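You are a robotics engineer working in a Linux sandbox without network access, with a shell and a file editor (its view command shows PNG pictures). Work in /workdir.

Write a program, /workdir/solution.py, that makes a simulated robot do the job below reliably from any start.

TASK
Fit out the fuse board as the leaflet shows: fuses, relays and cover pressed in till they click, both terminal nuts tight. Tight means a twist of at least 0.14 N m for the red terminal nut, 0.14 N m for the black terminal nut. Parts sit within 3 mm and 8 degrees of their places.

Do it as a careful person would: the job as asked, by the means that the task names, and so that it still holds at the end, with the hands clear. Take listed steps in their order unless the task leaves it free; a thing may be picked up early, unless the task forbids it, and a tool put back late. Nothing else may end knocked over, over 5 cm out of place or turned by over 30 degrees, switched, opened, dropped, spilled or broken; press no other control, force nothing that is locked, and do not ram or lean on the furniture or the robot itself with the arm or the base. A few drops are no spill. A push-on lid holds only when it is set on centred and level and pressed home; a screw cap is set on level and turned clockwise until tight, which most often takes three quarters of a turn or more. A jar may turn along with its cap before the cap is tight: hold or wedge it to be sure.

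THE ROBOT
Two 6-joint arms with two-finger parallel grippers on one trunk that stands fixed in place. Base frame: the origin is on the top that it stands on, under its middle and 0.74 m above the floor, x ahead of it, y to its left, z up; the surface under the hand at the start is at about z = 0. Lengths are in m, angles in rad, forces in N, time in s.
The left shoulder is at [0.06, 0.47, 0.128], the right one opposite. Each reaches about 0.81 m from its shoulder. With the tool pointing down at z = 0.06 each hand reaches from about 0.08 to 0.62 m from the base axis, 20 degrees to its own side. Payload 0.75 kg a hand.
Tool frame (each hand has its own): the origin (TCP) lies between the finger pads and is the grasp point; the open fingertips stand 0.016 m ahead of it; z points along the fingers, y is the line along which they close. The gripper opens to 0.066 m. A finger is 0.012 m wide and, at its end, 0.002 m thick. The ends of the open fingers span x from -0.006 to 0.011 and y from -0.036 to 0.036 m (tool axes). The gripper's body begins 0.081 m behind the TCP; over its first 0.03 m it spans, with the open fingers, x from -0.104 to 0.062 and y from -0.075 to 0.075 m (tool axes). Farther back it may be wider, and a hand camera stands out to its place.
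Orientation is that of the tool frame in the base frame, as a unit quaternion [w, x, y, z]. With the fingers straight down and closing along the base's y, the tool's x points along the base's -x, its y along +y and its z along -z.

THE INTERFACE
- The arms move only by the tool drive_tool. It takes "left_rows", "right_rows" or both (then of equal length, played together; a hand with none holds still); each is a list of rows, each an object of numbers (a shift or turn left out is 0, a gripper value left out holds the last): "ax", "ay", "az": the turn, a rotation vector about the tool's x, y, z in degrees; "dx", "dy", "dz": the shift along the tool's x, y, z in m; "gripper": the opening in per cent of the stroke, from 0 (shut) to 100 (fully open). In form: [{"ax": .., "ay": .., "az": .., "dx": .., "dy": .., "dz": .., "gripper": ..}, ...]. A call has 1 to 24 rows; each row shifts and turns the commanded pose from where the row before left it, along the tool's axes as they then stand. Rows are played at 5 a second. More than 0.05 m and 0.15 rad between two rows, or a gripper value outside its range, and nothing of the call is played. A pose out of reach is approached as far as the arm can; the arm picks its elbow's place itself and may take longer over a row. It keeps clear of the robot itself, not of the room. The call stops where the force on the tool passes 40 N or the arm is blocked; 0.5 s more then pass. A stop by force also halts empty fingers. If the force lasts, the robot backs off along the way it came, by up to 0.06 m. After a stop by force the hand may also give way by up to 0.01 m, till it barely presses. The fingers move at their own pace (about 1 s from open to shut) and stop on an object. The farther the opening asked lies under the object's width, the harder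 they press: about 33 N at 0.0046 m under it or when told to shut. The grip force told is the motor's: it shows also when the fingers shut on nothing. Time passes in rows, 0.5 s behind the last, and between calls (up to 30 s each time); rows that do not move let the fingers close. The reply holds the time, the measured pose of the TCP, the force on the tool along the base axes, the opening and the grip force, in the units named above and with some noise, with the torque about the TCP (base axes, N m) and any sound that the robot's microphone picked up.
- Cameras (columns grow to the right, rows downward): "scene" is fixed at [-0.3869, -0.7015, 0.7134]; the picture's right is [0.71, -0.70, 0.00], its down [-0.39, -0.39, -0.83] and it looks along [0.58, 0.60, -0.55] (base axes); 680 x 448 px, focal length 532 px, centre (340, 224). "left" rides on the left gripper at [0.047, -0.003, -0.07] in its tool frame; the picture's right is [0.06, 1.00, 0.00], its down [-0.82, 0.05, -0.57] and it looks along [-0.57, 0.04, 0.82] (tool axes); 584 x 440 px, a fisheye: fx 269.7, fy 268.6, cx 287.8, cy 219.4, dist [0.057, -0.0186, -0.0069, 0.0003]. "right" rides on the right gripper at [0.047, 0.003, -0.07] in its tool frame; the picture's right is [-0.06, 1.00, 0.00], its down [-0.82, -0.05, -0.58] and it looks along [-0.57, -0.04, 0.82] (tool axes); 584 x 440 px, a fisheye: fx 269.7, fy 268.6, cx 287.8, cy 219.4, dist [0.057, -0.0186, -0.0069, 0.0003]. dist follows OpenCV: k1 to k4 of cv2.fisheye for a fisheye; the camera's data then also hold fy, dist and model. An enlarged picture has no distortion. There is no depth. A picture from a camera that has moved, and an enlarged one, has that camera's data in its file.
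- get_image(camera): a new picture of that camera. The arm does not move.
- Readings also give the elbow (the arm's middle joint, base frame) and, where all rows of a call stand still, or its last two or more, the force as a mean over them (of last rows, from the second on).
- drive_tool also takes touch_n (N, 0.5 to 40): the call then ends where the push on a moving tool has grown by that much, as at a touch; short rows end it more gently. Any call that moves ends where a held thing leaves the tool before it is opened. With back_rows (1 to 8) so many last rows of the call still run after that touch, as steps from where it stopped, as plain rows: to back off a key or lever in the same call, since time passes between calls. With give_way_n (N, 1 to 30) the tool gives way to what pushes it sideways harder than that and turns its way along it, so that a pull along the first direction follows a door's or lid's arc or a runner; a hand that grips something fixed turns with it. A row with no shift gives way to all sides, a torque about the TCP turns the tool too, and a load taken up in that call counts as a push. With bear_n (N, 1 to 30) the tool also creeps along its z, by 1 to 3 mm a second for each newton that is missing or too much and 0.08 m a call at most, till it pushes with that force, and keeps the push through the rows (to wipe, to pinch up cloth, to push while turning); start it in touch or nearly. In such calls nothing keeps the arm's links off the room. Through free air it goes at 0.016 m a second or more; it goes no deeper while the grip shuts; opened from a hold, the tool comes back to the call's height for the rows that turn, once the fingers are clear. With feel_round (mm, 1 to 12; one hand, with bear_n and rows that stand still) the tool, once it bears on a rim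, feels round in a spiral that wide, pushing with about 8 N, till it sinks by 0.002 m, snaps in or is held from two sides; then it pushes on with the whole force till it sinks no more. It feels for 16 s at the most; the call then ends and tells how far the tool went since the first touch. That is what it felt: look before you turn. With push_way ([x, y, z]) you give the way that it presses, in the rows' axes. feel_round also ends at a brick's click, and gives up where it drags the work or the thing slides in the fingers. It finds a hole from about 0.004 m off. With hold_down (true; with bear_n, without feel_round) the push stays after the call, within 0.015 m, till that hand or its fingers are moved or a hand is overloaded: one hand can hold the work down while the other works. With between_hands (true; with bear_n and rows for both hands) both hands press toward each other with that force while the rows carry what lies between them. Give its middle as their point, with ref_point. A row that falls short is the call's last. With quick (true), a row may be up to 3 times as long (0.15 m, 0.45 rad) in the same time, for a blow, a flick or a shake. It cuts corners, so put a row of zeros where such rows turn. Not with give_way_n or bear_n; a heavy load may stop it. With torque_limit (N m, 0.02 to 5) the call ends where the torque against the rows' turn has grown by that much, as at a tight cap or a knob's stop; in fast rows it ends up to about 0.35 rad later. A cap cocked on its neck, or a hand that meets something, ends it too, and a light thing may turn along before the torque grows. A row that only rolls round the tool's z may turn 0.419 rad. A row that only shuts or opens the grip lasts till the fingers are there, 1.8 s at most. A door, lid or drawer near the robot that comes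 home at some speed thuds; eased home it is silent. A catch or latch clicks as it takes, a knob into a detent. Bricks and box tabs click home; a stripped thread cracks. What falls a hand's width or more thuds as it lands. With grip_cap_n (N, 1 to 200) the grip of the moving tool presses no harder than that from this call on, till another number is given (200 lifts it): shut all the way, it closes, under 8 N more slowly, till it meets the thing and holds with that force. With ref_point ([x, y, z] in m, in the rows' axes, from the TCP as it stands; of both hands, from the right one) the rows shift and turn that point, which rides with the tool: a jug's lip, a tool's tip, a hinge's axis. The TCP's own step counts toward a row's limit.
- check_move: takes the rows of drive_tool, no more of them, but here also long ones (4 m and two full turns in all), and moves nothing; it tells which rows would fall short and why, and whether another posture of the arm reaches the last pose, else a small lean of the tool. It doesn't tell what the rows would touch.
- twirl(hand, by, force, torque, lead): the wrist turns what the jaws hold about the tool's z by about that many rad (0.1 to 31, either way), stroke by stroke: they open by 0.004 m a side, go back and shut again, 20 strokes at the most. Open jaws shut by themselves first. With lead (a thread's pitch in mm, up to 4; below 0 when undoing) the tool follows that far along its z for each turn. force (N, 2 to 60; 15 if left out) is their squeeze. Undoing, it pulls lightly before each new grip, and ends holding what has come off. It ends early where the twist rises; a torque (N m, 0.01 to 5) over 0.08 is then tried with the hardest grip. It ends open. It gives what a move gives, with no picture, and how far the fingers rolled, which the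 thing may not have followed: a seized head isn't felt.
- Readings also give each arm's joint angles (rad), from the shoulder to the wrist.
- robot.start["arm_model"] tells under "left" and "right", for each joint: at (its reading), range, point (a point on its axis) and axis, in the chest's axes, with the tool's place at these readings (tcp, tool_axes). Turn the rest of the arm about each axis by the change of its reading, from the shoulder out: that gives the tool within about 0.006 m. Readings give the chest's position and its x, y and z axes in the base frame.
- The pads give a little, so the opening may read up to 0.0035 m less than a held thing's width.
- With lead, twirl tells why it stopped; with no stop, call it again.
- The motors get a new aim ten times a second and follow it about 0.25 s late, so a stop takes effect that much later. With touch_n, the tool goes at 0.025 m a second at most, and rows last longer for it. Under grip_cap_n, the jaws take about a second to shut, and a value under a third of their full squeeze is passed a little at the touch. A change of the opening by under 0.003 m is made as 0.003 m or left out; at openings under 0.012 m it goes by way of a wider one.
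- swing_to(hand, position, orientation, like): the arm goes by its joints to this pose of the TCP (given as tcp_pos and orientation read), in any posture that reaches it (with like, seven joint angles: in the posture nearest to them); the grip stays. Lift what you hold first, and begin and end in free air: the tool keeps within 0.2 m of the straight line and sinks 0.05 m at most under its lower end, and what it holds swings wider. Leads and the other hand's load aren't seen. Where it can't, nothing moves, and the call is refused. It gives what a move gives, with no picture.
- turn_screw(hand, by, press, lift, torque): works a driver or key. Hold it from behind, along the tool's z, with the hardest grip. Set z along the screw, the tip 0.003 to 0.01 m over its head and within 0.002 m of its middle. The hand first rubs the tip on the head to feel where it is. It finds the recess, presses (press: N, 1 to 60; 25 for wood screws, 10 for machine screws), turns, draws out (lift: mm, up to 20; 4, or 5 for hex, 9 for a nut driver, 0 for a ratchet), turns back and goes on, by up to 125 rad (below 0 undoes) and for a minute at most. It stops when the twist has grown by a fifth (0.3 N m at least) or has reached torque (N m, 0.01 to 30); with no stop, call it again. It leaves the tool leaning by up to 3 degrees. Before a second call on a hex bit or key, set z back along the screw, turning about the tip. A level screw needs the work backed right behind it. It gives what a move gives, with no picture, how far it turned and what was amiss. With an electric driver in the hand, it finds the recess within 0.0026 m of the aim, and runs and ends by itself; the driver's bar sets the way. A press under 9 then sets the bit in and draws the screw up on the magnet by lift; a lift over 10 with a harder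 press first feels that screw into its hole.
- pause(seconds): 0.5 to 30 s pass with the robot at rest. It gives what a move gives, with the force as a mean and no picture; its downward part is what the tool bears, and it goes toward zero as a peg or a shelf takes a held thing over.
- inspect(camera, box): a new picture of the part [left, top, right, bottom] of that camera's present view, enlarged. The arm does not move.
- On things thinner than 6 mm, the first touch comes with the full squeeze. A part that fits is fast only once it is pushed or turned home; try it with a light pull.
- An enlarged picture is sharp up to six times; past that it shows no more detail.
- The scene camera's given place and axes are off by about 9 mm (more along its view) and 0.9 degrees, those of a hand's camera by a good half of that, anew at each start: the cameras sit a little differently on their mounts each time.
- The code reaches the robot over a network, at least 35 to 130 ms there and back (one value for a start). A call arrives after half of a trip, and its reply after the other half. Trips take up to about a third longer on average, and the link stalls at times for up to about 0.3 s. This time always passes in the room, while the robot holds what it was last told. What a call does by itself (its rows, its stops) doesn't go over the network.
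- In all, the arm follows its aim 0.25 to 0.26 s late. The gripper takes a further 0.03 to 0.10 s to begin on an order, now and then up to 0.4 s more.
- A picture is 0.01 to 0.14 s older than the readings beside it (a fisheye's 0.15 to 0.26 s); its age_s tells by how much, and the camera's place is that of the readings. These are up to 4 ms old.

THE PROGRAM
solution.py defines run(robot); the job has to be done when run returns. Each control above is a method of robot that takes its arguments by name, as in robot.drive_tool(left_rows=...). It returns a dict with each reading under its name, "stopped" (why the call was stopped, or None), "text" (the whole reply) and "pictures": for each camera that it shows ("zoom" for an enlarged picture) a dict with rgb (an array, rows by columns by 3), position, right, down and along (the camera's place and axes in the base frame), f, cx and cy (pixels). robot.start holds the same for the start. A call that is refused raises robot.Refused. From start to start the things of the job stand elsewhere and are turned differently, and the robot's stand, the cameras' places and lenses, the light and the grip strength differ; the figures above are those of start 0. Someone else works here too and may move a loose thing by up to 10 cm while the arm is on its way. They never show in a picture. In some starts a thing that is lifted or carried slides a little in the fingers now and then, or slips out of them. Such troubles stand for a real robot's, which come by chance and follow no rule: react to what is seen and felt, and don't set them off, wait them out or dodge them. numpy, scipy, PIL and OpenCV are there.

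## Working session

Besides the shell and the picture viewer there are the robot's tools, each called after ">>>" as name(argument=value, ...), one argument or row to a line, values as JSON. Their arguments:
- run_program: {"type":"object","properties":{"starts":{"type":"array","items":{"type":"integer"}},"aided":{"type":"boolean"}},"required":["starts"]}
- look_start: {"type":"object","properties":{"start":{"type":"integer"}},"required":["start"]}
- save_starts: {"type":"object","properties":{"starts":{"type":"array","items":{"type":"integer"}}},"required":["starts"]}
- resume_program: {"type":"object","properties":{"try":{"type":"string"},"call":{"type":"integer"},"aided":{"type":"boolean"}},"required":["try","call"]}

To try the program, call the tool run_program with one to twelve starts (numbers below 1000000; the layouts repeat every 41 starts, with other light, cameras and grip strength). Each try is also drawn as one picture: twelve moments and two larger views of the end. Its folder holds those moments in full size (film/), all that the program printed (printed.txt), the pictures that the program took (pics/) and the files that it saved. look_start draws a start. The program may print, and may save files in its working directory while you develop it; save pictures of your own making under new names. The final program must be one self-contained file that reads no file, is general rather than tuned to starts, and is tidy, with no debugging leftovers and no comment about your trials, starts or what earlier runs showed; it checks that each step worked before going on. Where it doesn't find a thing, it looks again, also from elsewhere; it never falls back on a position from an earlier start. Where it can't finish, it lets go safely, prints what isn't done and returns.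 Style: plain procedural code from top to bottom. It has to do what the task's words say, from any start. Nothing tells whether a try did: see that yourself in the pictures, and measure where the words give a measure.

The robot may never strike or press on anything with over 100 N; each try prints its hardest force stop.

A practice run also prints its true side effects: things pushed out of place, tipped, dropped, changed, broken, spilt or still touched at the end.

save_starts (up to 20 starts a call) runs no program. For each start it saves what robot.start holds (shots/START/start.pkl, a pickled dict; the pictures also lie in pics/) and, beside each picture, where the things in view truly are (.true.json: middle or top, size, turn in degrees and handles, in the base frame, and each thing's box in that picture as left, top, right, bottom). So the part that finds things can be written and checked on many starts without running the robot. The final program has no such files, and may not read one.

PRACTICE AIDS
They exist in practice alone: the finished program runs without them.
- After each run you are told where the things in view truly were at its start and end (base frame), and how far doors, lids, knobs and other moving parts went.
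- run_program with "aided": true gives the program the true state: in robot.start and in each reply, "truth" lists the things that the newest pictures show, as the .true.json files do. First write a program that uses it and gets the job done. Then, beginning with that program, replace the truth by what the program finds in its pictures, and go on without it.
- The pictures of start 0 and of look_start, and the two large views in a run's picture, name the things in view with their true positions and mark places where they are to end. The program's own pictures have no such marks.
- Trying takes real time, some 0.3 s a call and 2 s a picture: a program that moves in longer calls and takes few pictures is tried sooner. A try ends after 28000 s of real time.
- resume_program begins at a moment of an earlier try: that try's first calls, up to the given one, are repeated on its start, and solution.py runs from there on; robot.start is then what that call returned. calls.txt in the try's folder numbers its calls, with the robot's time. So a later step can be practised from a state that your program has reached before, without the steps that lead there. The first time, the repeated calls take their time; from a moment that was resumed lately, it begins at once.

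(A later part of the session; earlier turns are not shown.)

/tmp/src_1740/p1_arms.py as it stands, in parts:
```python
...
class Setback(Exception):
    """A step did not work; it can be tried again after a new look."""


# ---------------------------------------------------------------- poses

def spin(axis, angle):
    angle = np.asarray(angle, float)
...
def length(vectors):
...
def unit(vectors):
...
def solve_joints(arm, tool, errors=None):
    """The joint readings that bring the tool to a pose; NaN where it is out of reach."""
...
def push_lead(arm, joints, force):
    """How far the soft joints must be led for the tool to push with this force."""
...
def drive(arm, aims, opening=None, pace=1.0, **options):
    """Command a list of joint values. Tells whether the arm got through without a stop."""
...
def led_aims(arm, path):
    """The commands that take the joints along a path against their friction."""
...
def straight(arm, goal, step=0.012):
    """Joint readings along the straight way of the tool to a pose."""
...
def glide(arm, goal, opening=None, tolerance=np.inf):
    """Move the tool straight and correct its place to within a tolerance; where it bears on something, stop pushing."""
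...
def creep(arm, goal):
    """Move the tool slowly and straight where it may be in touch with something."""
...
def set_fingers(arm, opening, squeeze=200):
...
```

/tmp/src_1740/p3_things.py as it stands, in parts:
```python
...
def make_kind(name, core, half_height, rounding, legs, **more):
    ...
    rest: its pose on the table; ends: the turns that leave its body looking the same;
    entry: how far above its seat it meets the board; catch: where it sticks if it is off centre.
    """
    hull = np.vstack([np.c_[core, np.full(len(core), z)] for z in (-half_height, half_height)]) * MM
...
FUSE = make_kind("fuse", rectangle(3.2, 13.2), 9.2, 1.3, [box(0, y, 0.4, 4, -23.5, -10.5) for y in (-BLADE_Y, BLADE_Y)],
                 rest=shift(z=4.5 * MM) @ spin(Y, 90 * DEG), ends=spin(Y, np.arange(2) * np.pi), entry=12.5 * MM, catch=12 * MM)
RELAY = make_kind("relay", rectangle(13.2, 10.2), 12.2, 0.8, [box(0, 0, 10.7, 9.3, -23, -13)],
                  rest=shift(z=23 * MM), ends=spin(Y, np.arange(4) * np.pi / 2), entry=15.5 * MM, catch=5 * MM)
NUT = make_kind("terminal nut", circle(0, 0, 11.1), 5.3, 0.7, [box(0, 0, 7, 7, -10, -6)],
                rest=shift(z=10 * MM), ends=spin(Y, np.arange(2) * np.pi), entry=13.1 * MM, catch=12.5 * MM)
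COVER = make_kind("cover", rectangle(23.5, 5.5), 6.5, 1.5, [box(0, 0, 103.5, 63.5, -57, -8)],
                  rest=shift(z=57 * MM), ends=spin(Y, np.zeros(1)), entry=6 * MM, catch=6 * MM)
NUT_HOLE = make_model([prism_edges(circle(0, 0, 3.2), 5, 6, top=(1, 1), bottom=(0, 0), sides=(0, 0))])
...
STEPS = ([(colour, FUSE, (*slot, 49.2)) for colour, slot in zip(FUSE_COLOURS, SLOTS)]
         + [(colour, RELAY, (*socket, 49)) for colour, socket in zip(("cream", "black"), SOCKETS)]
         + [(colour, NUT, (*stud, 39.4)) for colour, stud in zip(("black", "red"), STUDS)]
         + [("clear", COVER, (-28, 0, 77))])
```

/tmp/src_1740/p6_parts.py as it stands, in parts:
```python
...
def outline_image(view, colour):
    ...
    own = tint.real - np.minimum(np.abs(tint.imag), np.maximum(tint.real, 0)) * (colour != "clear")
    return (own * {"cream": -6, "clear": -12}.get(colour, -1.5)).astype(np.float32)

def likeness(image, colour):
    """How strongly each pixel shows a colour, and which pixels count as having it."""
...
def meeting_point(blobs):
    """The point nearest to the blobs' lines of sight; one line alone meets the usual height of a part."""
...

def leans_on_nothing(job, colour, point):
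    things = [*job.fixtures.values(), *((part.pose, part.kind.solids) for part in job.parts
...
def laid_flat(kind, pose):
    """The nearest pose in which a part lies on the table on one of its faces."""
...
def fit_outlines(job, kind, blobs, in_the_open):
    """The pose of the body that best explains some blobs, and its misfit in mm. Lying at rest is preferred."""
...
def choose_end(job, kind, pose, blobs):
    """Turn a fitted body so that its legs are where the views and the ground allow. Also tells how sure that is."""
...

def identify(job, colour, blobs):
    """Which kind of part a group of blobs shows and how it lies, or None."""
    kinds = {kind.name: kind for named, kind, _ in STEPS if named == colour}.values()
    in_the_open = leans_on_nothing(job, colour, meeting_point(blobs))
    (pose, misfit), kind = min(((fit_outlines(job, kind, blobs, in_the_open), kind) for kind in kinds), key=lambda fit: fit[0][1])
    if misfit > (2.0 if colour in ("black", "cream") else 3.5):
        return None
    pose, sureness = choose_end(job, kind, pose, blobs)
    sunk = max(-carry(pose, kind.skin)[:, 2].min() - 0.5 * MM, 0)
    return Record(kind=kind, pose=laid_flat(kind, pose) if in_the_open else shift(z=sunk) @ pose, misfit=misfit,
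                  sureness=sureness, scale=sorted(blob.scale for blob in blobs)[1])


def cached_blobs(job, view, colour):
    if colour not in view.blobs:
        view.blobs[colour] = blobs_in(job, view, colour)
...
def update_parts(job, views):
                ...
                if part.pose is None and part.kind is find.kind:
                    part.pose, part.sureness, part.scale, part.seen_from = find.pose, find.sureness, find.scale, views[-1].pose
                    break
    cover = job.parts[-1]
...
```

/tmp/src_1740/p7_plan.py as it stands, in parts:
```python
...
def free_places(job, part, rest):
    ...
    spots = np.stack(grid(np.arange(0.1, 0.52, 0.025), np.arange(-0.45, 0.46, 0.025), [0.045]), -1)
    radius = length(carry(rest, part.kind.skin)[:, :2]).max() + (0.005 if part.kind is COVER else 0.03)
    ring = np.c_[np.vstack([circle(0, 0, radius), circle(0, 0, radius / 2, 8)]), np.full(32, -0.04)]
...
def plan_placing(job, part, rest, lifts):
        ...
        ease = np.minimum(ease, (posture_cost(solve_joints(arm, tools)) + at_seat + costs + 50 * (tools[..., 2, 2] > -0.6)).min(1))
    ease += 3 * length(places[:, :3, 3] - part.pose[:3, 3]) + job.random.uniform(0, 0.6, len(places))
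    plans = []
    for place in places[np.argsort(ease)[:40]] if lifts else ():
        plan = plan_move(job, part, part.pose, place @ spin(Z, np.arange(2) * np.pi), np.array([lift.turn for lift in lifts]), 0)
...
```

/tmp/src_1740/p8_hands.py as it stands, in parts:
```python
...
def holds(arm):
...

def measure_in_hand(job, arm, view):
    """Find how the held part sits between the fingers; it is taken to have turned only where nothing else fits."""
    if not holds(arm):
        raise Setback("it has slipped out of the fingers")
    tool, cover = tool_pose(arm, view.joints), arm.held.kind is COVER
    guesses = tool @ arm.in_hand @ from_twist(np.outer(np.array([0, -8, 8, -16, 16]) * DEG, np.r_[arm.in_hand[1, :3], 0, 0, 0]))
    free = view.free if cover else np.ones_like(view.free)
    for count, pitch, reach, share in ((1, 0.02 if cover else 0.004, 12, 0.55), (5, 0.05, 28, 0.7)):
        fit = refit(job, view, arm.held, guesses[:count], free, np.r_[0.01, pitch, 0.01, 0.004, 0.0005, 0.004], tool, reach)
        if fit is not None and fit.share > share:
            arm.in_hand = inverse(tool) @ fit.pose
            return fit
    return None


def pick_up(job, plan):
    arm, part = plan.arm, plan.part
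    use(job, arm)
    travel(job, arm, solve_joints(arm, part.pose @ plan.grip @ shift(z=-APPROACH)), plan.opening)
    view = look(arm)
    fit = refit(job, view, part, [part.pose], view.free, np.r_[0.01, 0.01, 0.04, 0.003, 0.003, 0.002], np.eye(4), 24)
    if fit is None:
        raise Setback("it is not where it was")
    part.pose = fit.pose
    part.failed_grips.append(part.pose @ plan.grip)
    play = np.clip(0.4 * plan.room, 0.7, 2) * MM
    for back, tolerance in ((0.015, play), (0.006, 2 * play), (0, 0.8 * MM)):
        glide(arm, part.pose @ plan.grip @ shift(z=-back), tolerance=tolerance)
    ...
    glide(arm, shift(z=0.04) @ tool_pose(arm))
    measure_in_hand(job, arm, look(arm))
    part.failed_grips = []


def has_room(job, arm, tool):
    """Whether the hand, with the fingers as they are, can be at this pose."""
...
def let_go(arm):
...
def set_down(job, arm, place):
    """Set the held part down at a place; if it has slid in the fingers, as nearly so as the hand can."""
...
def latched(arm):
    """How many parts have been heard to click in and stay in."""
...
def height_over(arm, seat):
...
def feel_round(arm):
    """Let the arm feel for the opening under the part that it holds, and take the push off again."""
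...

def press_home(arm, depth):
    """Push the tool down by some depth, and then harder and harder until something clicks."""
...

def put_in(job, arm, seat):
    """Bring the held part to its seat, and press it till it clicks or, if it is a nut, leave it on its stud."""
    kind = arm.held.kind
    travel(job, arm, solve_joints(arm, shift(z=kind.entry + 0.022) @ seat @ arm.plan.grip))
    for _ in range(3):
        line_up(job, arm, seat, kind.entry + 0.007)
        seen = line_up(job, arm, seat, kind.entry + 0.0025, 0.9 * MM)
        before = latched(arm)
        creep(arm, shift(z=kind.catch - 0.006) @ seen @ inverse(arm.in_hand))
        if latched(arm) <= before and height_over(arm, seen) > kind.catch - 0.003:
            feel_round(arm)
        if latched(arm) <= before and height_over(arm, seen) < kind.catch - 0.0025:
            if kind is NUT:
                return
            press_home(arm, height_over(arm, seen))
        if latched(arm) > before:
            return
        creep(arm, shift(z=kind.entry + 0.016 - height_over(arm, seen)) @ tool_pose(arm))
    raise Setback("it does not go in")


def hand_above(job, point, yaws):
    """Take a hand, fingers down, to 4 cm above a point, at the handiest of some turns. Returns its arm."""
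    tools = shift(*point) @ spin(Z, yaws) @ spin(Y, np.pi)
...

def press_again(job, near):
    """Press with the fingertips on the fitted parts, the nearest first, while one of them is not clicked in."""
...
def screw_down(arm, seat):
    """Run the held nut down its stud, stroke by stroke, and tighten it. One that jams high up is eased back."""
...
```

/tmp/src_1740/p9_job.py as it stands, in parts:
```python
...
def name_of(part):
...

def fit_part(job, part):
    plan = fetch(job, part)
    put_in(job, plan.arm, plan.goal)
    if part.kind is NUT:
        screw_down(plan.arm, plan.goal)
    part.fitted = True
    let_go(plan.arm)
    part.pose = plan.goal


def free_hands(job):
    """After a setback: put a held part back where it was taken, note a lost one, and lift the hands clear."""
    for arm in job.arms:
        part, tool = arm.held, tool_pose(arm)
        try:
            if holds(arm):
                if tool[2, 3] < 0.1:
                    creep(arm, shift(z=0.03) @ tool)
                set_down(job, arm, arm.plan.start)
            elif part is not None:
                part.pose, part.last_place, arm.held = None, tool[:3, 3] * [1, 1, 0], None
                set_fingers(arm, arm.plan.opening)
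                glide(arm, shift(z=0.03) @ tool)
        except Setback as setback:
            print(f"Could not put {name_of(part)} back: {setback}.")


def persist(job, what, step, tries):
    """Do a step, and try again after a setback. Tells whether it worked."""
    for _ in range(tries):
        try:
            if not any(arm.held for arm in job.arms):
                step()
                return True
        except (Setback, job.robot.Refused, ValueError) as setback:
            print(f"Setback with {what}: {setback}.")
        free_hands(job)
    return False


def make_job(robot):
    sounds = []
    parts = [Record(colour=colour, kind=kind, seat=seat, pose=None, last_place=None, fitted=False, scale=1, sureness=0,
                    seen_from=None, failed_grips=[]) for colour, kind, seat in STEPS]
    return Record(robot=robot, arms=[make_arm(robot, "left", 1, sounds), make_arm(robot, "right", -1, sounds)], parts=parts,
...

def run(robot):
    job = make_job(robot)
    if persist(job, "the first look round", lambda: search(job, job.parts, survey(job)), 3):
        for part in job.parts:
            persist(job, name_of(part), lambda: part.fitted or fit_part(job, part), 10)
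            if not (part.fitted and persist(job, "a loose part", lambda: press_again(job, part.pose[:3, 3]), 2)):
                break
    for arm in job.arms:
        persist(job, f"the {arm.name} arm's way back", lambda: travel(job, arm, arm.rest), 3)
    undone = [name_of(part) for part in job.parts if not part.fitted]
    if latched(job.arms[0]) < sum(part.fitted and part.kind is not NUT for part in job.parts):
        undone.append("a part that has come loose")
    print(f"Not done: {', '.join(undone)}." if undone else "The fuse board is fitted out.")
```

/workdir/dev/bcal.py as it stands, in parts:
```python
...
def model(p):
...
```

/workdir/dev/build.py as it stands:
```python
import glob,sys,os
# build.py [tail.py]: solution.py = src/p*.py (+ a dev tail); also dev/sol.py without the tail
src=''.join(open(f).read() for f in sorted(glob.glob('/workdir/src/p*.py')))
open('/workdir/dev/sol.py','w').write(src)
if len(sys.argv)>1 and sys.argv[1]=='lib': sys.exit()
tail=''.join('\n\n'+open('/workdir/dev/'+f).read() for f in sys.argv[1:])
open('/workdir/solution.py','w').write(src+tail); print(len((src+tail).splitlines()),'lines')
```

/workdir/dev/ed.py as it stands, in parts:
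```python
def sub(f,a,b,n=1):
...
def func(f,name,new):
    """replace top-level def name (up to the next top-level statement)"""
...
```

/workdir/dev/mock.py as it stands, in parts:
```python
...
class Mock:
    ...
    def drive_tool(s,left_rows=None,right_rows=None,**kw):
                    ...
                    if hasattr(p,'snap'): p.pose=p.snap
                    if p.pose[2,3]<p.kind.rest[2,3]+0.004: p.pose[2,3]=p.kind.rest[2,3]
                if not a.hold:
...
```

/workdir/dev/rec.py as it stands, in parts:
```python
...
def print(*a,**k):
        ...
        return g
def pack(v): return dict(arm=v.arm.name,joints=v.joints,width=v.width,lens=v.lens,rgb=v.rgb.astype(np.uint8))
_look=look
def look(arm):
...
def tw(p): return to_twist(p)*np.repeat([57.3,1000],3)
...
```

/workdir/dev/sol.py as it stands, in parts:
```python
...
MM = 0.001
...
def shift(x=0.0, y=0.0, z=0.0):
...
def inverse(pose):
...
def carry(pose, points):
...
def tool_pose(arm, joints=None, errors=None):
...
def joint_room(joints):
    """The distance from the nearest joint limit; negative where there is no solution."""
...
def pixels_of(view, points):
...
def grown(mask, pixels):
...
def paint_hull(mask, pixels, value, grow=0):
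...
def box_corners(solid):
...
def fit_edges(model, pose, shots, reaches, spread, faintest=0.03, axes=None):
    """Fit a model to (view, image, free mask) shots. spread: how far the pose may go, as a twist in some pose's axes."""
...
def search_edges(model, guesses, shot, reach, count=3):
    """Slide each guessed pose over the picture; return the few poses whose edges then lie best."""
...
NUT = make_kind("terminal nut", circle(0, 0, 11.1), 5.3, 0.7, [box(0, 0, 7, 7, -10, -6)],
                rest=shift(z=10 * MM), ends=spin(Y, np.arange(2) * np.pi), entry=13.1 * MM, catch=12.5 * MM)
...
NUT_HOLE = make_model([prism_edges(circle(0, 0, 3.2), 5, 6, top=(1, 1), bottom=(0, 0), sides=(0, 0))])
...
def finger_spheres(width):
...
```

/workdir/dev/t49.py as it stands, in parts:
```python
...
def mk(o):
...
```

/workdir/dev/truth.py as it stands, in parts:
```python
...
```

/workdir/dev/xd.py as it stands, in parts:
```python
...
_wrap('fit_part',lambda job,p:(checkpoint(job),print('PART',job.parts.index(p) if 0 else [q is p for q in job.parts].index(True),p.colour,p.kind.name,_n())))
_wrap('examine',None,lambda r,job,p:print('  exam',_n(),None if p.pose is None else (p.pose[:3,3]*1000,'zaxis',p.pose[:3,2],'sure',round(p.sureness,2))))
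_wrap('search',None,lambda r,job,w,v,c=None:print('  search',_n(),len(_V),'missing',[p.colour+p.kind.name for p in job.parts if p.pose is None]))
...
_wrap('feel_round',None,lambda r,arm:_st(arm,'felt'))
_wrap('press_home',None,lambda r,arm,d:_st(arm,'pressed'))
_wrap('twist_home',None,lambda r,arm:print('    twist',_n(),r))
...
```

View /workdir/view/a.png

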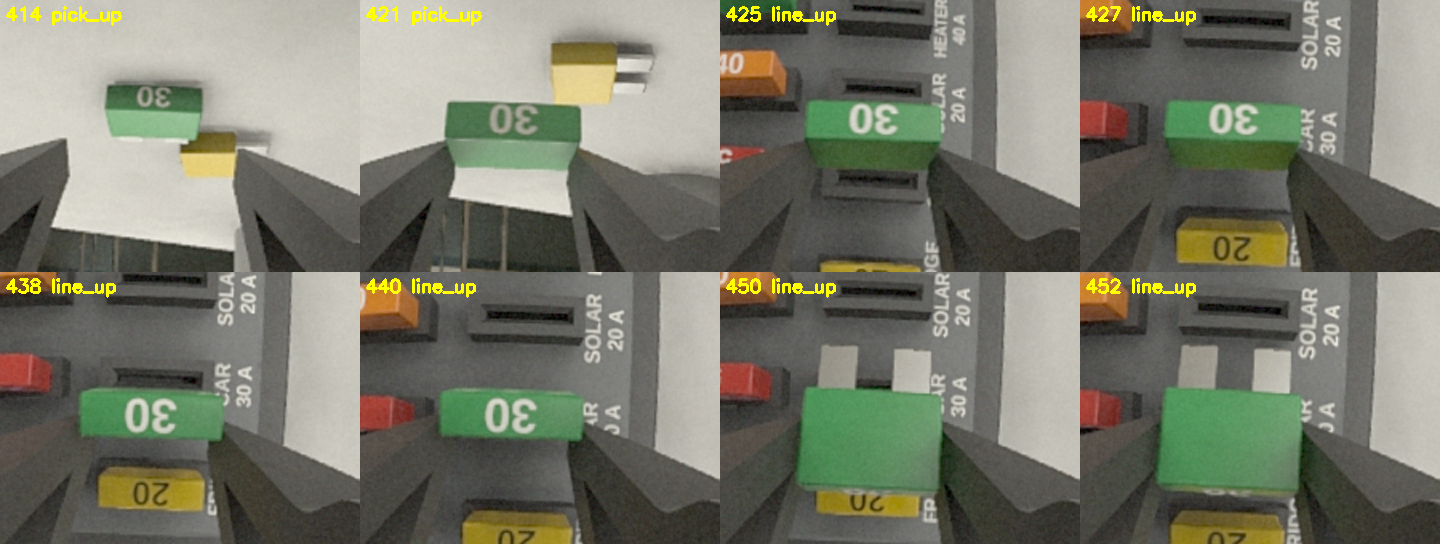

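```bash
cd /workdir/dev; cat > /tmp/e1.py <<'E'
import sys; sys.path.insert(0,'/workdir/dev')
from ed import *
# A
sub('p6_parts.py','{"cream": -6, "clear": -12}.get(colour, -1.5)','{"green": -2.4, "cream": -6, "clear": -12}.get(colour, -1.5)')
# C
func('p6_parts.py','leans_on_nothing','''
def distance_from_others(job, colour, points):
    things = [*job.fixtures.values(), *((part.pose, part.kind.solids) for part in job.parts
                                        if part.pose is not None and part.colour != colour)]
    return gaps(points[None], 0, [obstacle(pose, solid) for pose, solids in things for solid in solids], -1)[0]
''')
func('p6_parts.py','identify','''
def identify(job, colour, blobs):
    """Which kind of part a group of blobs shows and how it lies, or None. What leans on nothing must lie flat."""
    kinds = {kind.name: kind for named, kind, _ in STEPS if named == colour}.values()
    in_the_open = distance_from_others(job, colour, meeting_point(blobs)[None]) > 0.026
    (pose, misfit), kind = min(((fit_outlines(job, kind, blobs, in_the_open), kind) for kind in kinds), key=lambda fit: fit[0][1])
    if misfit > (2.0 if colour in ("black", "cream") else 3.5):
        return None
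    pose, sureness = choose_end(job, kind, pose, blobs)
    pose = shift(z=max(-carry(pose, kind.skin)[:, 2].min() - 0.5 * MM, 0)) @ pose
    edges = carry(pose, np.vstack([kind.model.edges, kind.legs.edges])[:, :3])
    flat = in_the_open or distance_from_others(job, colour, edges) > 0.005
    return Record(kind=kind, pose=laid_flat(kind, pose) if flat else pose, flat=flat, misfit=misfit,
                  sureness=sureness, scale=sorted(blob.scale for blob in blobs)[1])
''')
sub('p6_parts.py','''                    part.pose, part.sureness, part.scale, part.seen_from = find.pose, find.sureness, find.scale, views[-1].pose
''','''                    part.pose, part.flat, part.sureness, part.scale = find.pose, find.flat, find.sureness, find.scale
                    part.seen_from = views[-1].pose
''')
sub('p9_job.py','seen_from=None, failed_grips=[])','flat=True, seen_from=None, failed_grips=[])')
sub('p7_plan.py','(0.005 if part.kind is COVER else 0.03)','(0.005 if part.kind is COVER else 0.035)')
sub('p7_plan.py','''job.random.uniform(0, 0.6, len(places))
''','''job.random.uniform(0, 0.6, len(places))
    ease += 8 * np.maximum(np.abs(places[:, 1, 3]) - 0.3, 0)
''')
# kinds
sub('p3_things.py','''    entry: how far above its seat it meets the board; catch: where it sticks if it is off centre.
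''','''    entry, catch, dip: the heights over its seat at which it meets the board, above which it counts as
    caught on a rim, and to which it is lowered before it is pressed.
''')
sub('p3_things.py','entry=12.5 * MM, catch=12 * MM)','entry=12.5 * MM, catch=10.3 * MM, dip=4 * MM)')
sub('p3_things.py','entry=15.5 * MM, catch=5 * MM)','entry=15.5 * MM, catch=2 * MM, dip=-MM)')
sub('p3_things.py','entry=13.1 * MM, catch=12.5 * MM)','entry=13.1 * MM, catch=9.5 * MM, dip=6.5 * MM)')
sub('p3_things.py','entry=6 * MM, catch=6 * MM)','entry=6 * MM, catch=3 * MM, dip=0)')
E
python3 /tmp/e1.py; python3 build.py lib; cat > t51.py <<'E'
from t49 import *
def spill(view,colour,pose):
    own=np.zeros(view.grey.shape,np.uint8); paint_hull(own,pixels_of(view,carry(pose,box_corners(FUSE.solids[0]))),1)
    m=likeness(view.balanced,colour)[1]
    return m[grown(own,7)&~grown(own,3)].mean(), m[own>0].mean()
S=[o for o in D if o['inhand'] and o['kind']=='FUSE' and o['v']['width']>.02]; r=[]
for o in S:
    v=mk(o); T=tool_pose(v.arm,v.joints); best=None
    for reach in (12,28):
        f=refit(Record(board=o['board']),v,Record(kind=FUSE,colour=o['colour']),[o['pose']],v.free*0+1,np.r_[0.01,0.004,0.01,0.004,0.0005,0.004],T,reach)
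        if f is not None and f.share>.55: break
    s=spill(v,o['colour'],f.pose if f else o['pose']); r.append([f.share if f else 0,*s])
    if r[-1][0]<.55 or s[0]>.08 or s[1]<.6: print(o['run'],o['v']['n'],o['v']['tag'],o['colour'],np.array(r[-1]),reach,f and (inverse(o['pose'])@f.pose)[:3,3]*1000, 'lean %.0f'%(np.degrees(np.arccos(-o['v']['in_hand'][2,2]))))
r=np.array(r); print(np.percentile(r,[2,10,50,90,98],axis=0))
E
python3 t51.py
```

```text
030_start10 131 set_down orange [1.   0.16 0.96] 12 [-0.11 -0.03 -0.1 ] lean 100
030_start10 209 line_up green [0.74 0.16 0.75] 12 [-0.02  0.05  0.53] lean 26
030_start10 220 line_up green [0.81 0.13 0.74] 12 [-0.06 -0.02 -0.2 ] lean 26
030_start10 237 set_down green [0.45 0.24 0.75] 28 [-5.38  0.01 -1.01] lean 27
030_start10 269 line_up green [1.   0.13 0.75] 12 [ 0.21 -0.02  0.62] lean 23
030_start10 423 line_up green [0.69 0.14 0.76] 12 [-0.04  0.08  0.43] lean 23
030_start10 446 set_down green [0.45 0.21 0.76] 28 [-4.51 -0.18  0.38] lean 23
030_start13 156 line_up green [0.84 0.24 0.73] 12 [ 3.13 -0.17  1.16] lean 19
030_start13 165 line_up green [0.84 0.25 0.75] 12 [2.82 0.   0.8 ] lean 18
030_start13 167 line_up green [0.8  0.24 0.73] 12 [2.93 0.08 0.72] lean 19
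030_start13 179 line_up green [0.8  0.24 0.76] 12 [ 2.94 -0.11  0.38] lean 19
030_start13 181 line_up green [0.84 0.24 0.74] 12 [ 2.93 -0.13  0.9 ] lean 19
030_start13 196 set_down green [0.76 0.23 0.68] 12 [2.87 0.19 0.43] lean 19
030_start13 304 line_up green [0.8  0.28 0.61] 12 [ 2.47 -0.03  1.  ] lean 21
030_start13 318 line_up green [0.76 0.28 0.6 ] 12 [ 2.18 -0.05  1.06] lean 21
030_start13 337 set_down green [0.64 0.   0.04] 28 [10.76 -0.07 -1.57] lean 21
030_start13 365 line_up green [0.84 0.25 0.7 ] 12 [ 2.98 -0.06  0.73] lean 20
030_start13 375 line_up green [0.76 0.27 0.84] 12 [ 5.34  0.23 -0.32] lean 20
030_start13 377 line_up green [0.76 0.26 0.82] 12 [ 5.03 -0.06  0.61] lean 20
030_start13 389 line_up green [0.72 0.26 0.8 ] 12 [ 4.84 -0.18  1.57] lean 20
030_start13 391 line_up green [0.68 0.26 0.81] 12 [4.77 0.04 0.69] lean 20
030_start13 406 set_down green [0.76 0.24 0.32] 12 [ 5.24  0.2  -0.45] lean 20
030_start13 433 line_up green [0.84 0.24 0.76] 12 [ 3.3  -0.08  1.35] lean 20
030_start13 447 line_up green [0.72 0.37 0.91] 28 [ 7.81 -0.2  -3.42] lean 19
030_start13 449 line_up green [0.64 0.31 0.85] 28 [ 7.89 -0.97  1.45] lean 18
030_start13 460 line_up green [0.6  0.33 0.85] 28 [ 8.14 -1.06  0.64] lean 18
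030_start13 462 line_up green [0.64 0.33 0.85] 28 [ 7.92 -1.02  1.19] lean 18
030_start13 474 set_down green [0.52 0.34 0.33] 28 [8.41 1.95 0.35] lean 18
030_start13 513 line_up green [0.8  0.29 0.71] 12 [2.55 0.03 0.72] lean 20
030_start13 515 line_up green [0.84 0.26 0.72] 12 [ 2.79 -0.05  0.78] lean 20
030_start3 195 set_down yellow [1.   0.08 0.97] 12 [ 0.38 -0.14 -0.28] lean 91
030_start3 211 pick_up yellow [0.84 0.12 0.95] 12 [-0.49  0.09 -0.4 ] lean 36
034_start37 102 pick_up green [0.47 0.   0.59] 28 [0.35 0.03 0.09] lean 120
034_start37 104 set_down green [0.41 0.   0.56] 28 [-0.39 -0.07 -1.51] lean 120
034_start37 145 pick_up green [0.76 0.   0.5 ] 12 [-1.74  0.05  0.65] lean 39
037_start1 99 pick_up orange [0.88 0.09 0.92] 12 [ 0.08 -0.17  0.4 ] lean 80
037_start1 102 set_down orange [0.82 0.11 0.92] 12 [ 0.13  0.01 -0.04] lean 80
037_start6 240 pick_up orange [1.   0.13 0.98] 12 [-0.28 -0.65 -0.2 ] lean 90
037_start6 243 set_down orange [0.96 0.14 0.96] 12 [-0.27 -0.22  0.16] lean 90
037_start6 474 pick_up yellow [0.98 0.11 0.93] 12 [ 0.12  0.05 -1.02] lean 90
037_start7 421 pick_up green [0.68 0.16 0.57] 28 [-6.68  0.09  6.49] lean 36
037_start7 425 line_up green [0.56 0.25 0.69] 12 [-0.77  0.51  4.11] lean 17
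037_start7 450 line_up green [0.92 0.34 0.96] 12 [ 0.44 -0.67  3.53] lean 25
037_start7 452 line_up green [0.96 0.35 0.97] 12 [ 0.    0.02 -0.42] lean 25
037_start7 466 set_down green [0.72 0.33 0.91] 12 [-0.04 -0.13 -0.19] lean 25
[[0.56 0.   0.6 ]
 [0.71 0.   0.69]
 [0.96 0.   0.84]
 [1.   0.13 0.95]
 [1.   0.31 0.98]]
```

```bash
cd /workdir/dev; cat > /tmp/e2.py <<'E'
import sys; sys.path.insert(0,'/workdir/dev')
from ed import *
f='p8_hands.py'
func(f,'measure_in_hand','''
def measure_in_hand(job, arm, view):
    """Find how far the held part has slid between the fingers."""
    if not holds(arm):
        raise Setback("it has slipped out of the fingers")
    tool, cover = tool_pose(arm, view.joints), arm.held.kind is COVER
    free = view.free if cover else np.ones_like(view.free)
    for pitch, reach, share in ((0.02 if cover else 0.004, 12, 0.55), (0.02, 28, 0.7)):
        fit = refit(job, view, arm.held, tool @ arm.in_hand, free, np.r_[0.01, pitch, 0.01, 0.004, 0.0005, 0.004], tool, reach)
        if fit is not None and fit.share > share:
            arm.in_hand = inverse(tool) @ fit.pose
            return fit
    return None


def has_turned(arm, view):
    """Whether a held fuse shows beyond the outline that it should have."""
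    outline = np.zeros(view.grey.shape, np.uint8)
    paint_hull(outline, pixels_of(view, carry(tool_pose(arm, view.joints) @ arm.in_hand, box_corners(FUSE.solids[0]))), 1)
    return likeness(view.balanced, arm.held.colour)[1][grown(outline, 7) & ~grown(outline, 3)].mean() > 0.14
''')
func(f,'refit','''
def refit(job, view, part, guess, free, spread, axes, reach):
    """Measure a part in one view, starting from a guess at its pose. None if it does not show."""
    view.balanced = balanced(job, view)
    model, image = part.kind.model, outline_image(view, part.colour)
    coarse = view, np.maximum(image, -0.25), free
    if part.kind is NUT and unit(view.pose[:3, 3] - guess[:3, 3]) @ guess[:3, 2] > 0.6:
        model, image, spread = NUT_HOLE, view.grey, spread * [0.01, 0.01, 0.01, 1, 1, 0.1]
        coarse = view, image, free
    fits = [fit_edges(model, start, [coarse], [5, 4, 3, 2, 2], spread, 0.05, axes)
            for start in [guess, *search_edges(model, [guess], coarse, reach)]]
    best = max(fits, key=lambda fit: fit.share)
    fit = fit_edges(model, best.pose, [(view, image, free)], [2.5, 2, 1.5], spread, 0.05, axes)
    return fit if fit.share > 0.4 else None


def refit_standing(job, arm, part):
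    """Measure a part that stands or lies before the hand."""
    view = look(arm)
    fit = refit(job, view, part, part.pose, view.free, np.r_[0.01, 0.01, 0.04, 0.003, 0.003, 0.002], np.eye(4), 24)
    if fit is None:
        raise Setback("it is not where it was")
    return fit.pose
''')
sub(f,'''    view = look(arm)
    fit = refit(job, view, part, [part.pose], view.free, np.r_[0.01, 0.01, 0.04, 0.003, 0.003, 0.002], np.eye(4), 24)
    if fit is None:
        raise Setback("it is not where it was")
    part.pose = fit.pose
    part.failed_grips.append(part.pose @ plan.grip)
''','''    part.failed_grips.append(part.pose @ plan.grip)
    part.pose = refit_standing(job, arm, part)
''')
func(f,'fetch','''
def locate(job, part):
    if part.pose is None:
        search(job, [part], [], part.last_place)
    if part.pose is not None:
        examine(job, part)
    if part.pose is None:
        raise Lost("it is not to be seen")


def fetch(job, part):
    """Get a part into a hand, first setting it down elsewhere if need be. Returns the plan for fitting it.

    The tilt of a fuse that leans on something is not known well enough, so such a fuse is laid flat first.
    """
    for _ in range(5):
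        plan = direct = plan_fitting(job, part, part.pose)
        leaning = part.kind is FUSE and not part.flat
        if direct is None or direct.room < 2 or part.failed_grips or leaning:
            other = plan_setting_down(job, part)
            plan = other if direct is None or other and other.cost + (-4 if leaning else 2) < direct.cost else direct
        if plan is None:
            raise Setback("the fingers cannot get at it")
        pick_up(job, plan)
        if plan is direct:
            return plan
        set_down(job, plan.arm, plan.goal)
        locate(job, part)
    raise Setback("no grip brings it to its place")
''')
func(f,'line_up','''
def sight_seat(job, arm, seat):
    """Look at the held part and the board. Returns the seat as seen."""
    view = look(arm)
    measure_in_hand(job, arm, view)
    if arm.held.kind is FUSE and has_turned(arm, view) or not has_room(job, arm, seat @ inverse(arm.in_hand)):
        raise Setback("it has shifted too far in the fingers")
    fit = fit_board(job, view)
    return (job.board if fit is None else fit.pose) @ inverse(job.board) @ seat


def line_up(job, arm, seat, height, tolerance=np.inf):
    """Hold the part over its seat. Returns the seat as seen."""
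    seen = sight_seat(job, arm, seat)
    glide(arm, shift(z=height) @ seen @ inverse(arm.in_hand), tolerance=tolerance)
    return seen
''')
func(f,'press_home','''
def press_home(arm, depth, forces):
    """Push the tool down by some depth, and then harder and harder, until something clicks or it sinks too far."""
    before, goal = latched(arm), shift(z=-max(depth, 0)) @ tool_pose(arm)
    path = straight(arm, goal, step=0.003)
    aims = led_aims(arm, path)
    for force in forces:
        lead = push_lead(arm, path[-1], np.array([0, 0, -force]))
        if not drive(arm, aims + [path[-1] + lead] * 2, pace=0.25) or latched(arm) > before or tool_pose(arm)[2, 3] < goal[2, 3] - 0.003:
            break
        aims = []
    drive(arm, [arm.joints], pace=0.4)
''')
func(f,'put_in','''
def put_in(job, arm, seat):
    """Bring the held part into its seat. Tells whether it has clicked; if not, it stands there and wants a push or a turn."""
    kind = arm.held.kind
    travel(job, arm, solve_joints(arm, shift(z=kind.entry + 0.022) @ seat @ arm.plan.grip))
    for _ in range(3):
        line_up(job, arm, seat, kind.entry + 0.007)
        seen = line_up(job, arm, seat, kind.entry + 0.0025, 0.9 * MM)
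        before = latched(arm)
        creep(arm, shift(z=kind.dip) @ seen @ inverse(arm.in_hand))
        if latched(arm) <= before and height_over(arm, seen) > kind.catch:
            feel_round(arm)
        if latched(arm) <= before and height_over(arm, seen) < (kind.catch + MM if kind in (FUSE, NUT) else 0.006):
            if kind is NUT:
                return False
            press_home(arm, height_over(arm, seen), (11, 15) if kind is FUSE else (11, 17, 23, 29))
            if latched(arm) <= before and kind is FUSE and 0.002 < height_over(arm, sight_seat(job, arm, seat)) < 0.008:
                return False
        if latched(arm) > before:
            return True
        creep(arm, shift(z=kind.entry + 0.016 - height_over(arm, seen)) @ tool_pose(arm))
    raise Setback("it does not go in")
''')
sub(f,'kind in (FUSE, NUT) else 0.006','kind is FUSE or kind is NUT else 0.006')
func(f,'press_again','''
def stands_in_seat(job, part):
    off = (inverse(seats(job, part)[0]) @ part.pose)[:3]
    return part.kind is not NUT and length(off[:2, 3]) < 0.004 and abs(off[2, 2]) > 0.95 and -0.004 < off[2, 3] < 0.009


def press_with_fingertips(job, part):
    """Press on a part that stands in its seat. Tells whether it clicked."""
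    before, seat = latched(job.arms[0]), seats(job, part)[0]
    above = seat[:3, 3] + [0, 0, part.kind.half[2] + 0.011]
    arm = hand_above(job, above + [0, 0, PAD_END[2]], job.board_place[2] + np.arange(2) * np.pi + (part.kind is COVER) * np.pi / 2)
    set_fingers(arm, 0.01)
    glide(arm, shift(*(above - carry(tool_pose(arm), PAD_END[None])[0])) @ tool_pose(arm), tolerance=MM)
    press_home(arm, 0.011, (11, 17, 23, 29))
    glide(arm, shift(z=0.04) @ tool_pose(arm))
    return latched(arm) > before
''')
f='p9_job.py'
func(f,'fit_part','''
def fit_part(job, part):
    locate(job, part)
    if stands_in_seat(job, part) and press_with_fingertips(job, part):
        part.pose, part.fitted = seats(job, part)[0], True
        return
    plan = fetch(job, part)
    part.fitted = put_in(job, plan.arm, plan.goal)
    if part.kind is NUT:
        screw_down(plan.arm, plan.goal)
        part.fitted = True
    let_go(plan.arm)
    part.pose = plan.goal
    if not (part.fitted or press_with_fingertips(job, part)):
        raise Setback("it does not click in")
    part.fitted = True


def unlatched(job):
    """How many of the parts that had clicked in have been heard to come out again."""
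    return sum(part.fitted and part.kind is not NUT for part in job.parts) - latched(job.arms[0])


def check_fitted(job, near):
    """Go over the parts that had clicked in, the nearest first, until the one that has come loose is found."""
    for part in sorted(job.parts, key=lambda part: length(part.pose[:3, 3] - near) if part.fitted else 0):
        if part.fitted and part.kind is not NUT and unlatched(job) > 0:
            part.fitted = False
            try:
                if part.kind is FUSE:
                    examine(job, part)
            finally:
                part.fitted = part.pose is not None and stands_in_seat(job, part)
            if part.fitted:
                press_with_fingertips(job, part)
''')
func(f,'persist','''
def persist(job, what, step, tries):
    """Do a step, and try again after a setback. Tells whether it worked."""
    while tries > 0:
        tries -= 1
        try:
            if not any(arm.held for arm in job.arms):
                step()
                return True
        except (Setback, job.robot.Refused, ValueError) as setback:
            print(f"Setback with {what}: {setback}.")
            tries -= 4 * isinstance(setback, Lost)
        free_hands(job)
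    return False
''')
func(f,'run','''
def run(robot):
    job = make_job(robot)
    going = persist(job, "the first look round", lambda: search(job, job.parts, survey(job)), 3)
    for _ in range(len(job.parts) + 4):
        part = next((part for part in job.parts if not part.fitted), None)
        if not going or part is None:
            break
        going = (persist(job, name_of(part), lambda: part.fitted or fit_part(job, part), 10)
                 and persist(job, "a loose part", lambda: check_fitted(job, part.pose[:3, 3]), 2))
    for arm in job.arms:
        persist(job, f"the {arm.name} arm's way back", lambda: travel(job, arm, arm.rest), 3)
    undone = [name_of(part) for part in job.parts if not part.fitted] + ["a part that has come loose"] * (unlatched(job) > 0)
    print(f"Not done: {', '.join(undone)}." if undone else "The fuse board is fitted out.")
''')
sub('p1_arms.py','''after a new look."""
''','''after a new look."""


class Lost(Setback):
    """A search of the whole table did not find a part."""
''')
E
python3 /tmp/e2.py
python3 - <<'E'
import re
s=open('xd.py').read()
s=s.replace("_wrap('press_home',None,lambda r,arm,d:_st(arm,'pressed'))","_wrap('press_home',None,lambda r,arm,d,f:arm.held and _st(arm,'pressed'))\n_wrap('press_with_fingertips',None,lambda r,job,p:print('TIPS',_n(),r))")
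s=s.replace("'sure',round(p.sureness,2))","'sure',round(p.sureness,2),'flat',p.flat)")
open('xd.py','w').write(s)
s=open('rec.py').read()
s=s.replace(",rgb=v.rgb.astype(np.uint8))",")")
open('rec.py','w').write(s)
E
python3 build.py rec.py xd.py; timeout 500 python3 -u mock.py 2 2>&1 | cut -c1-140 | grep -v "inhand\|board\|lined\|refit\|^CK" | tail -70
```

```text
1943 lines
  stage [ 46.73 -80.93  46.73 425.   300.     4.5 ] cpu 2
  pick 163@235 left cost 3.4 [-115.71    0.    137.9    14.4    -0.      5.08] 0.041
  exam 182@259 (array([425.14, 300.29,   4.5 ]), 'zaxis', array([-0.5 , -0.87, -0.  ]), 'sure', 0.18, 'flat', True)
  pick 182@259 left cost 5.6 [  -0.   -144.01   -0.     14.44    0.      9.66] 0.041
    crept 197@282 [ 0.  0.  0. -0.  0.  4.] 4 
    pressed 199@284 [ 0.94 -1.86 -0.45  6.86  4.71 -0.78] 5 
PART 5 green fuse 201@286
  exam 205@291 (array([399.43, 174.7 ,   4.5 ]), 'zaxis', array([0.83, 0.56, 0.  ]), 'sure', 0.18, 'flat', True)
  stage [-46.73  80.93  46.73 425.   275.     4.5 ] cpu 3
  pick 205@291 left cost 3.2 [  0.    90.01   0.   -13.3    0.     6.  ] 0.041
  exam 223@314 (array([424.9 , 274.61,   4.5 ]), 'zaxis', array([0.5 , 0.87, 0.  ]), 'sure', 0.18, 'flat', True)
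  pick 223@314 left cost 6.1 [171.2   -0.    55.63 -14.4    0.    12.16] 0.041
    crept 239@341 [ 0. -0.  0.  0.  0.  4.] 5 
    pressed 241@343 [-0.96  2.05 -0.46 -7.38 -4.65 -0.99] 6 
PART 6 yellow fuse 243@345
  exam 247@353 (array([242.55, 305.66,   8.8 ]), 'zaxis', array([ 0.35, -0.92,  0.17]), 'sure', 0.12, 'flat', False)
  stage [ 46.73  80.93 -46.73 150.   150.     4.5 ] cpu 3
  pick 300@353 left cost 4.4 [  0.    90.01   0.   -13.3    0.    -3.  ] 0.041
  exam 320@374 (array([150.26, 149.52,   4.5 ]), 'zaxis', array([ 0.5 , -0.87, -0.  ]), 'sure', 0.09, 'flat', True)
  pick 320@374 right cost 6.0 [  -0.   -144.01   -0.     14.4     0.     12.16] 0.041
Setback with the yellow fuse: it has shifted too far in the fingers.
  RECOVER 333@398
PART 6 yellow fuse 341@413
  exam 346@426 (array([150.73, 148.64,   4.5 ]), 'zaxis', array([ 0.5 , -0.87, -0.  ]), 'sure', 0.12, 'flat', True)
  pick 346@426 right cost 6.0 [  -0.   -144.01   -0.     14.4     0.     12.16] 0.041
Setback with the yellow fuse: it has shifted too far in the fingers.
  RECOVER 359@450
PART 6 yellow fuse 367@465
  exam 372@478 (array([151.23, 147.88,   4.5 ]), 'zaxis', array([ 0.5 , -0.87, -0.  ]), 'sure', 0.12, 'flat', True)
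  pick 372@478 right cost 6.0 [  -0.   -144.01   -0.     14.4     0.     12.16] 0.041
Setback with the yellow fuse: it has shifted too far in the fingers.
  RECOVER 385@503
PART 6 yellow fuse 393@518
  exam 398@532 (array([151.74, 147.24,   4.5 ]), 'zaxis', array([ 0.5 , -0.87, -0.  ]), 'sure', 0.11, 'flat', True)
  pick 398@532 right cost 6.0 [  -0.   -144.01   -0.     14.4     0.     12.16] 0.041
Setback with the yellow fuse: it has shifted too far in the fingers.
  RECOVER 411@556
PART 6 yellow fuse 419@571
  exam 426@586 (array([152.33, 146.64,   4.5 ]), 'zaxis', array([ 0.47, -0.88, -0.  ]), 'sure', 0.07, 'flat', True)
  pick 426@586 right cost 5.9 [  -0.   -144.01   -0.     14.4     0.     12.16] 0.041
Setback with the yellow fuse: it has shifted too far in the fingers.
  RECOVER 439@610
PART 6 yellow fuse 447@626
  exam 452@638 (array([152.72, 145.64,   4.5 ]), 'zaxis', array([ 0.47, -0.88, -0.  ]), 'sure', 0.06, 'flat', True)
  pick 452@638 right cost 5.9 [  -0.   -144.01   -0.     14.4     0.     12.16] 0.041
Setback with the yellow fuse: it has shifted too far in the fingers.
  RECOVER 465@662
PART 6 yellow fuse 473@677
  exam 485@701 (array([153.58, 144.45,   4.5 ]), 'zaxis', array([ 0.44, -0.9 , -0.  ]), 'sure', 0.07, 'flat', True)
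  pick 485@701 right cost 5.9 [  -0.   -144.01   -0.     14.4     0.     12.16] 0.041
Setback with the yellow fuse: it has shifted too far in the fingers.
  RECOVER 499@728
PART 6 yellow fuse 507@744
  exam 513@757 (array([154.36, 142.53,   4.5 ]), 'zaxis', array([ 0.44, -0.9 , -0.  ]), 'sure', 0.06, 'flat', True)
  pick 513@757 right cost 5.9 [  -0.   -144.01   -0.     14.4     0.     12.16] 0.041
Setback with the yellow fuse: it has shifted too far in the fingers.
  RECOVER 526@780
PART 6 yellow fuse 534@795
  exam 545@818 (array([155.19, 140.92,   4.5 ]), 'zaxis', array([ 0.44, -0.9 , -0.  ]), 'sure', 0.04, 'flat', True)
  pick 545@818 right cost 5.9 [  -0.   -144.01   -0.     14.4     0.     12.16] 0.041
Setback with the yellow fuse: it has shifted too far in the fingers.
  RECOVER 559@846
PART 6 yellow fuse 567@861
  exam 573@874 (array([156.24, 138.89,   4.5 ]), 'zaxis', array([ 0.44, -0.9 ,  0.  ]), 'sure', 0.22, 'flat', True)
  pick 573@874 right cost 5.9 [171.2   -0.    55.63 -14.4    0.    12.16] 0.041
Setback with the yellow fuse: it has shifted too far in the fingers.
  RECOVER 586@897
Not done: the yellow fuse, the orange fuse, the cream relay, the black relay, the black terminal nut, the red terminal nut, the clear cover.
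END t 918.5000000000587 calls 596 pics 136 {'thud': 0, 'pop': 0, 'crack': 0, 'left the tool': 0, 'snap': 6} setbacks 10 MB 441 cpu 67
== start 2 seated 6 calls 393 pics 136 t 919 real 67 MB 441 checks 67
```

```bash
cd /workdir/dev; cat > /tmp/e3.py <<'E'
import sys; sys.path.insert(0,'/workdir/dev')
from ed import *
f='p8_hands.py'
func(f,'has_turned','''
def has_turned(job, arm, view):
    """Whether a held fuse shows beyond the outline that it should have."""
    outline, coloured = np.zeros(view.grey.shape, np.uint8), likeness(view.balanced, arm.held.colour)[1].astype(np.uint8)
    paint_solid(outline, view, tool_pose(arm, view.joints) @ arm.in_hand, FUSE.solids[0], 1, 0)
    for part in job.parts:
        if part is not arm.held and part.pose is not None:
            paint_solid(coloured, view, part.pose, part.kind.solids[0], 0, 4)
    return coloured[grown(outline, 7) & ~grown(outline, 3)].mean() > 0.14
''')
sub(f,'has_turned(arm, view) or','has_turned(job, arm, view) or')
sub(f,'''    measure_in_hand(job, arm, look(arm))
    part.failed_grips = []
''','''    measure_in_hand(job, arm, look(arm))
''')
sub(f,'''        set_down(job, plan.arm, plan.goal)
''','''        set_down(job, plan.arm, plan.goal)
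        part.failed_grips = []
''')
E
python3 /tmp/e3.py;python3 build.py rec.py xd.py; timeout 560 python3 -u mock.py 2 5 12 2>&1 | cut -c1-140 | grep  "Setback\|==\|Error\|File\|TIPS\|stage" | tail -70
```

```text
1946 lines
  stage [-69.29  69.29  69.29 425.   300.     4.5 ] cpu 5
  stage [ 46.73 -80.93  46.73 425.   300.     4.5 ] cpu 2
  stage [-46.73  80.93  46.73 425.   275.     4.5 ] cpu 4
  stage [ 46.73  80.93 -46.73 150.   150.     4.5 ] cpu 4
Setback with the yellow fuse: it has shifted too far in the fingers.
  stage [ 90.74 -52.39  90.74 100.   150.     4.5 ] cpu 8
Setback with the yellow fuse: it has shifted too far in the fingers.
  stage [ 90.74 -52.39  90.74 150.   150.     4.5 ] cpu 2
Setback with the yellow fuse: it has shifted too far in the fingers.
  stage [ 90.74 -52.39  90.74 150.    50.     4.5 ] cpu 5
Setback with the yellow fuse: it has shifted too far in the fingers.
  stage [ 90.74 -52.39  90.74 125.    50.     4.5 ] cpu 20
Setback with the yellow fuse: it has shifted too far in the fingers.
  stage [ 90.74 -52.39  90.74 150.    75.     4.5 ] cpu 9
Setback with the yellow fuse: it has shifted too far in the fingers.
  stage [ 90.74 -52.39  90.74 125.    25.     4.5 ] cpu 9
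Setback with the yellow fuse: it has shifted too far in the fingers.
  stage [110.41 -29.58 110.41 125.     0.     4.5 ] cpu 9
Setback with the yellow fuse: it has shifted too far in the fingers.
  stage [ 23.51  87.76 -23.51 125.   -50.     4.5 ] cpu 10
Setback with the yellow fuse: it has shifted too far in the fingers.
  stage [110.41 -29.58 110.41 100.   -75.     4.5 ] cpu 9
Setback with the yellow fuse: it has shifted too far in the fingers.
== start 2 seated 6 calls 518 pics 186 t 1137 real 171 MB 466 checks 191
  stage [-46.73  80.93  46.73 150.   -25.     4.5 ] cpu 6
  stage [-127.29    0.    127.29  150.    175.      4.5 ] cpu 3
  stage [-110.41   29.58  110.41  175.    125.      4.5 ] cpu 3
== start 5 seated 13 calls 387 pics 106 t 870 real 60 MB 597 checks 129
  stage [ 110.41   29.58 -110.41  500.    225.      4.5 ] cpu 2
  stage [-46.73  80.93  46.73 200.    25.     4.5 ] cpu 5
  stage [-23.51  87.76  23.51 175.    75.     4.5 ] cpu 10
  stage [ 90.74 -52.39  90.74 200.    50.     4.5 ] cpu 6
  stage [ 69.29 -69.29  69.29 500.     0.     4.5 ] cpu 2
== start 12 seated 13 calls 428 pics 117 t 932 real 95 MB 603 checks 79
```

```bash
cd /workdir/dev; cat > /tmp/dbg.py <<'E'
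_ht=has_turned
def has_turned(job,arm,view):
    r=_ht(job,arm,view)
    if r:
        cv2.imwrite('/workdir/view/a.png',cv2.resize(view.rgb[60:260,160:420,::-1].astype(np.uint8),None,fx=3,fy=3)); print('TURNED'); raise SystemExit
    return r
_hr=has_room
def has_room(job,arm,tool):
    r=_hr(job,arm,tool)
    if not r:
        joints, obstacles, fingers = solve_joints(arm, tool[None]), obstacles_for(job, arm), finger_spheres(arm.width)
        print('NOROOM',joint_room(joints),clearance(arm, joints, arm.width, obstacles, fingers=False)*1000,gaps(carry(tool, fingers[:, :3])[None], fingers[:, 3], obstacles)*1000,tw(arm.in_hand@arm.plan.grip)); raise SystemExit
    return r
E
cp /tmp/dbg.py dbg.py; python3 build.py rec.py xd.py dbg.py; timeout 560 python3 -u mock.py 2 2>&1 | cut -c1-140 | tail -8
```

```text
1961 lines
    inhand 312@364 None [0. 0. 0. 0. 0. 0.]
  exam 320@374 (array([150.26, 149.52,   4.5 ]), 'zaxis', array([ 0.5 , -0.87, -0.  ]), 'sure', 0.09, 'flat', True)
  pick 320@374 right cost 6.0 [  -0.   -144.01   -0.     14.4     0.     12.16] 0.041
    inhand 330@390 1.0 [-0.14  1.71  1.07 -2.78 -0.21  0.04]
    refit [ 0.35  0.01  0.04 -0.3  -0.22 -0.81] w 0.028
    inhand 333@398 1.0 [ 0.06 -0.01  0.26  0.01  0.01  0.06]
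TURNED
END t 397.7999999999896 calls 333 pics 74 {'thud': 0, 'pop': 0, 'crack': 0, 'left the tool': 0, 'snap': 6} setbacks 0 MB 342 cpu 68
```

View /workdir/view/a.png

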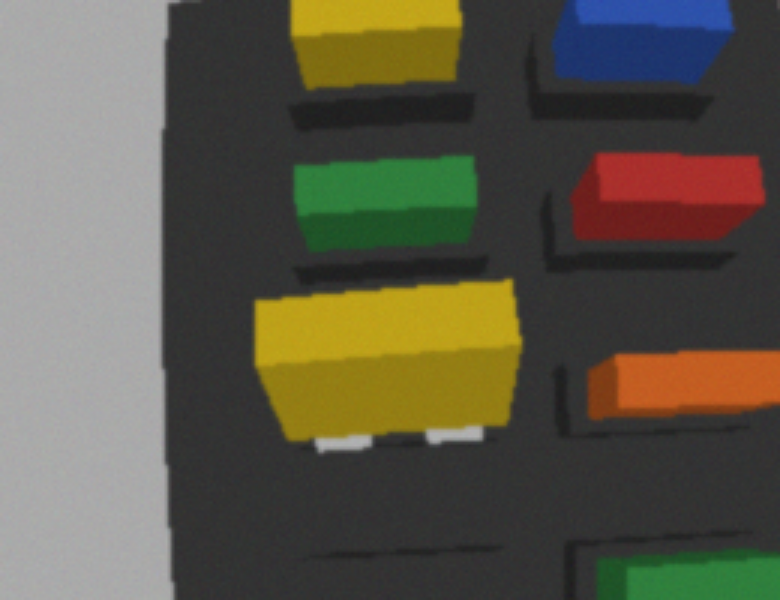

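```bash
cd /workdir/dev; sed -i 's/if p.pose\[2,3\]<p.kind.rest\[2,3\]+0.004: p.pose\[2,3\]=p.kind.rest\[2,3\]/if carry(p.pose,p.kind.skin)[:,2].min()<0.006: p.pose=laid_flat(p.kind,p.pose)/' mock.py; grep -c laid_flat mock.py; python3 build.py rec.py xd.py; (while true; do free -m | awk 'NR==2{print strftime("%T"),$3}'; uptime | awk '{print $(NF-2)}'; sleep 60; done > /tmp/mem.txt 2>&1 &) ; sleep 1; cat /tmp/mem.txt
```

```text
1
1946 lines
19:16:30 327
0.75,
```

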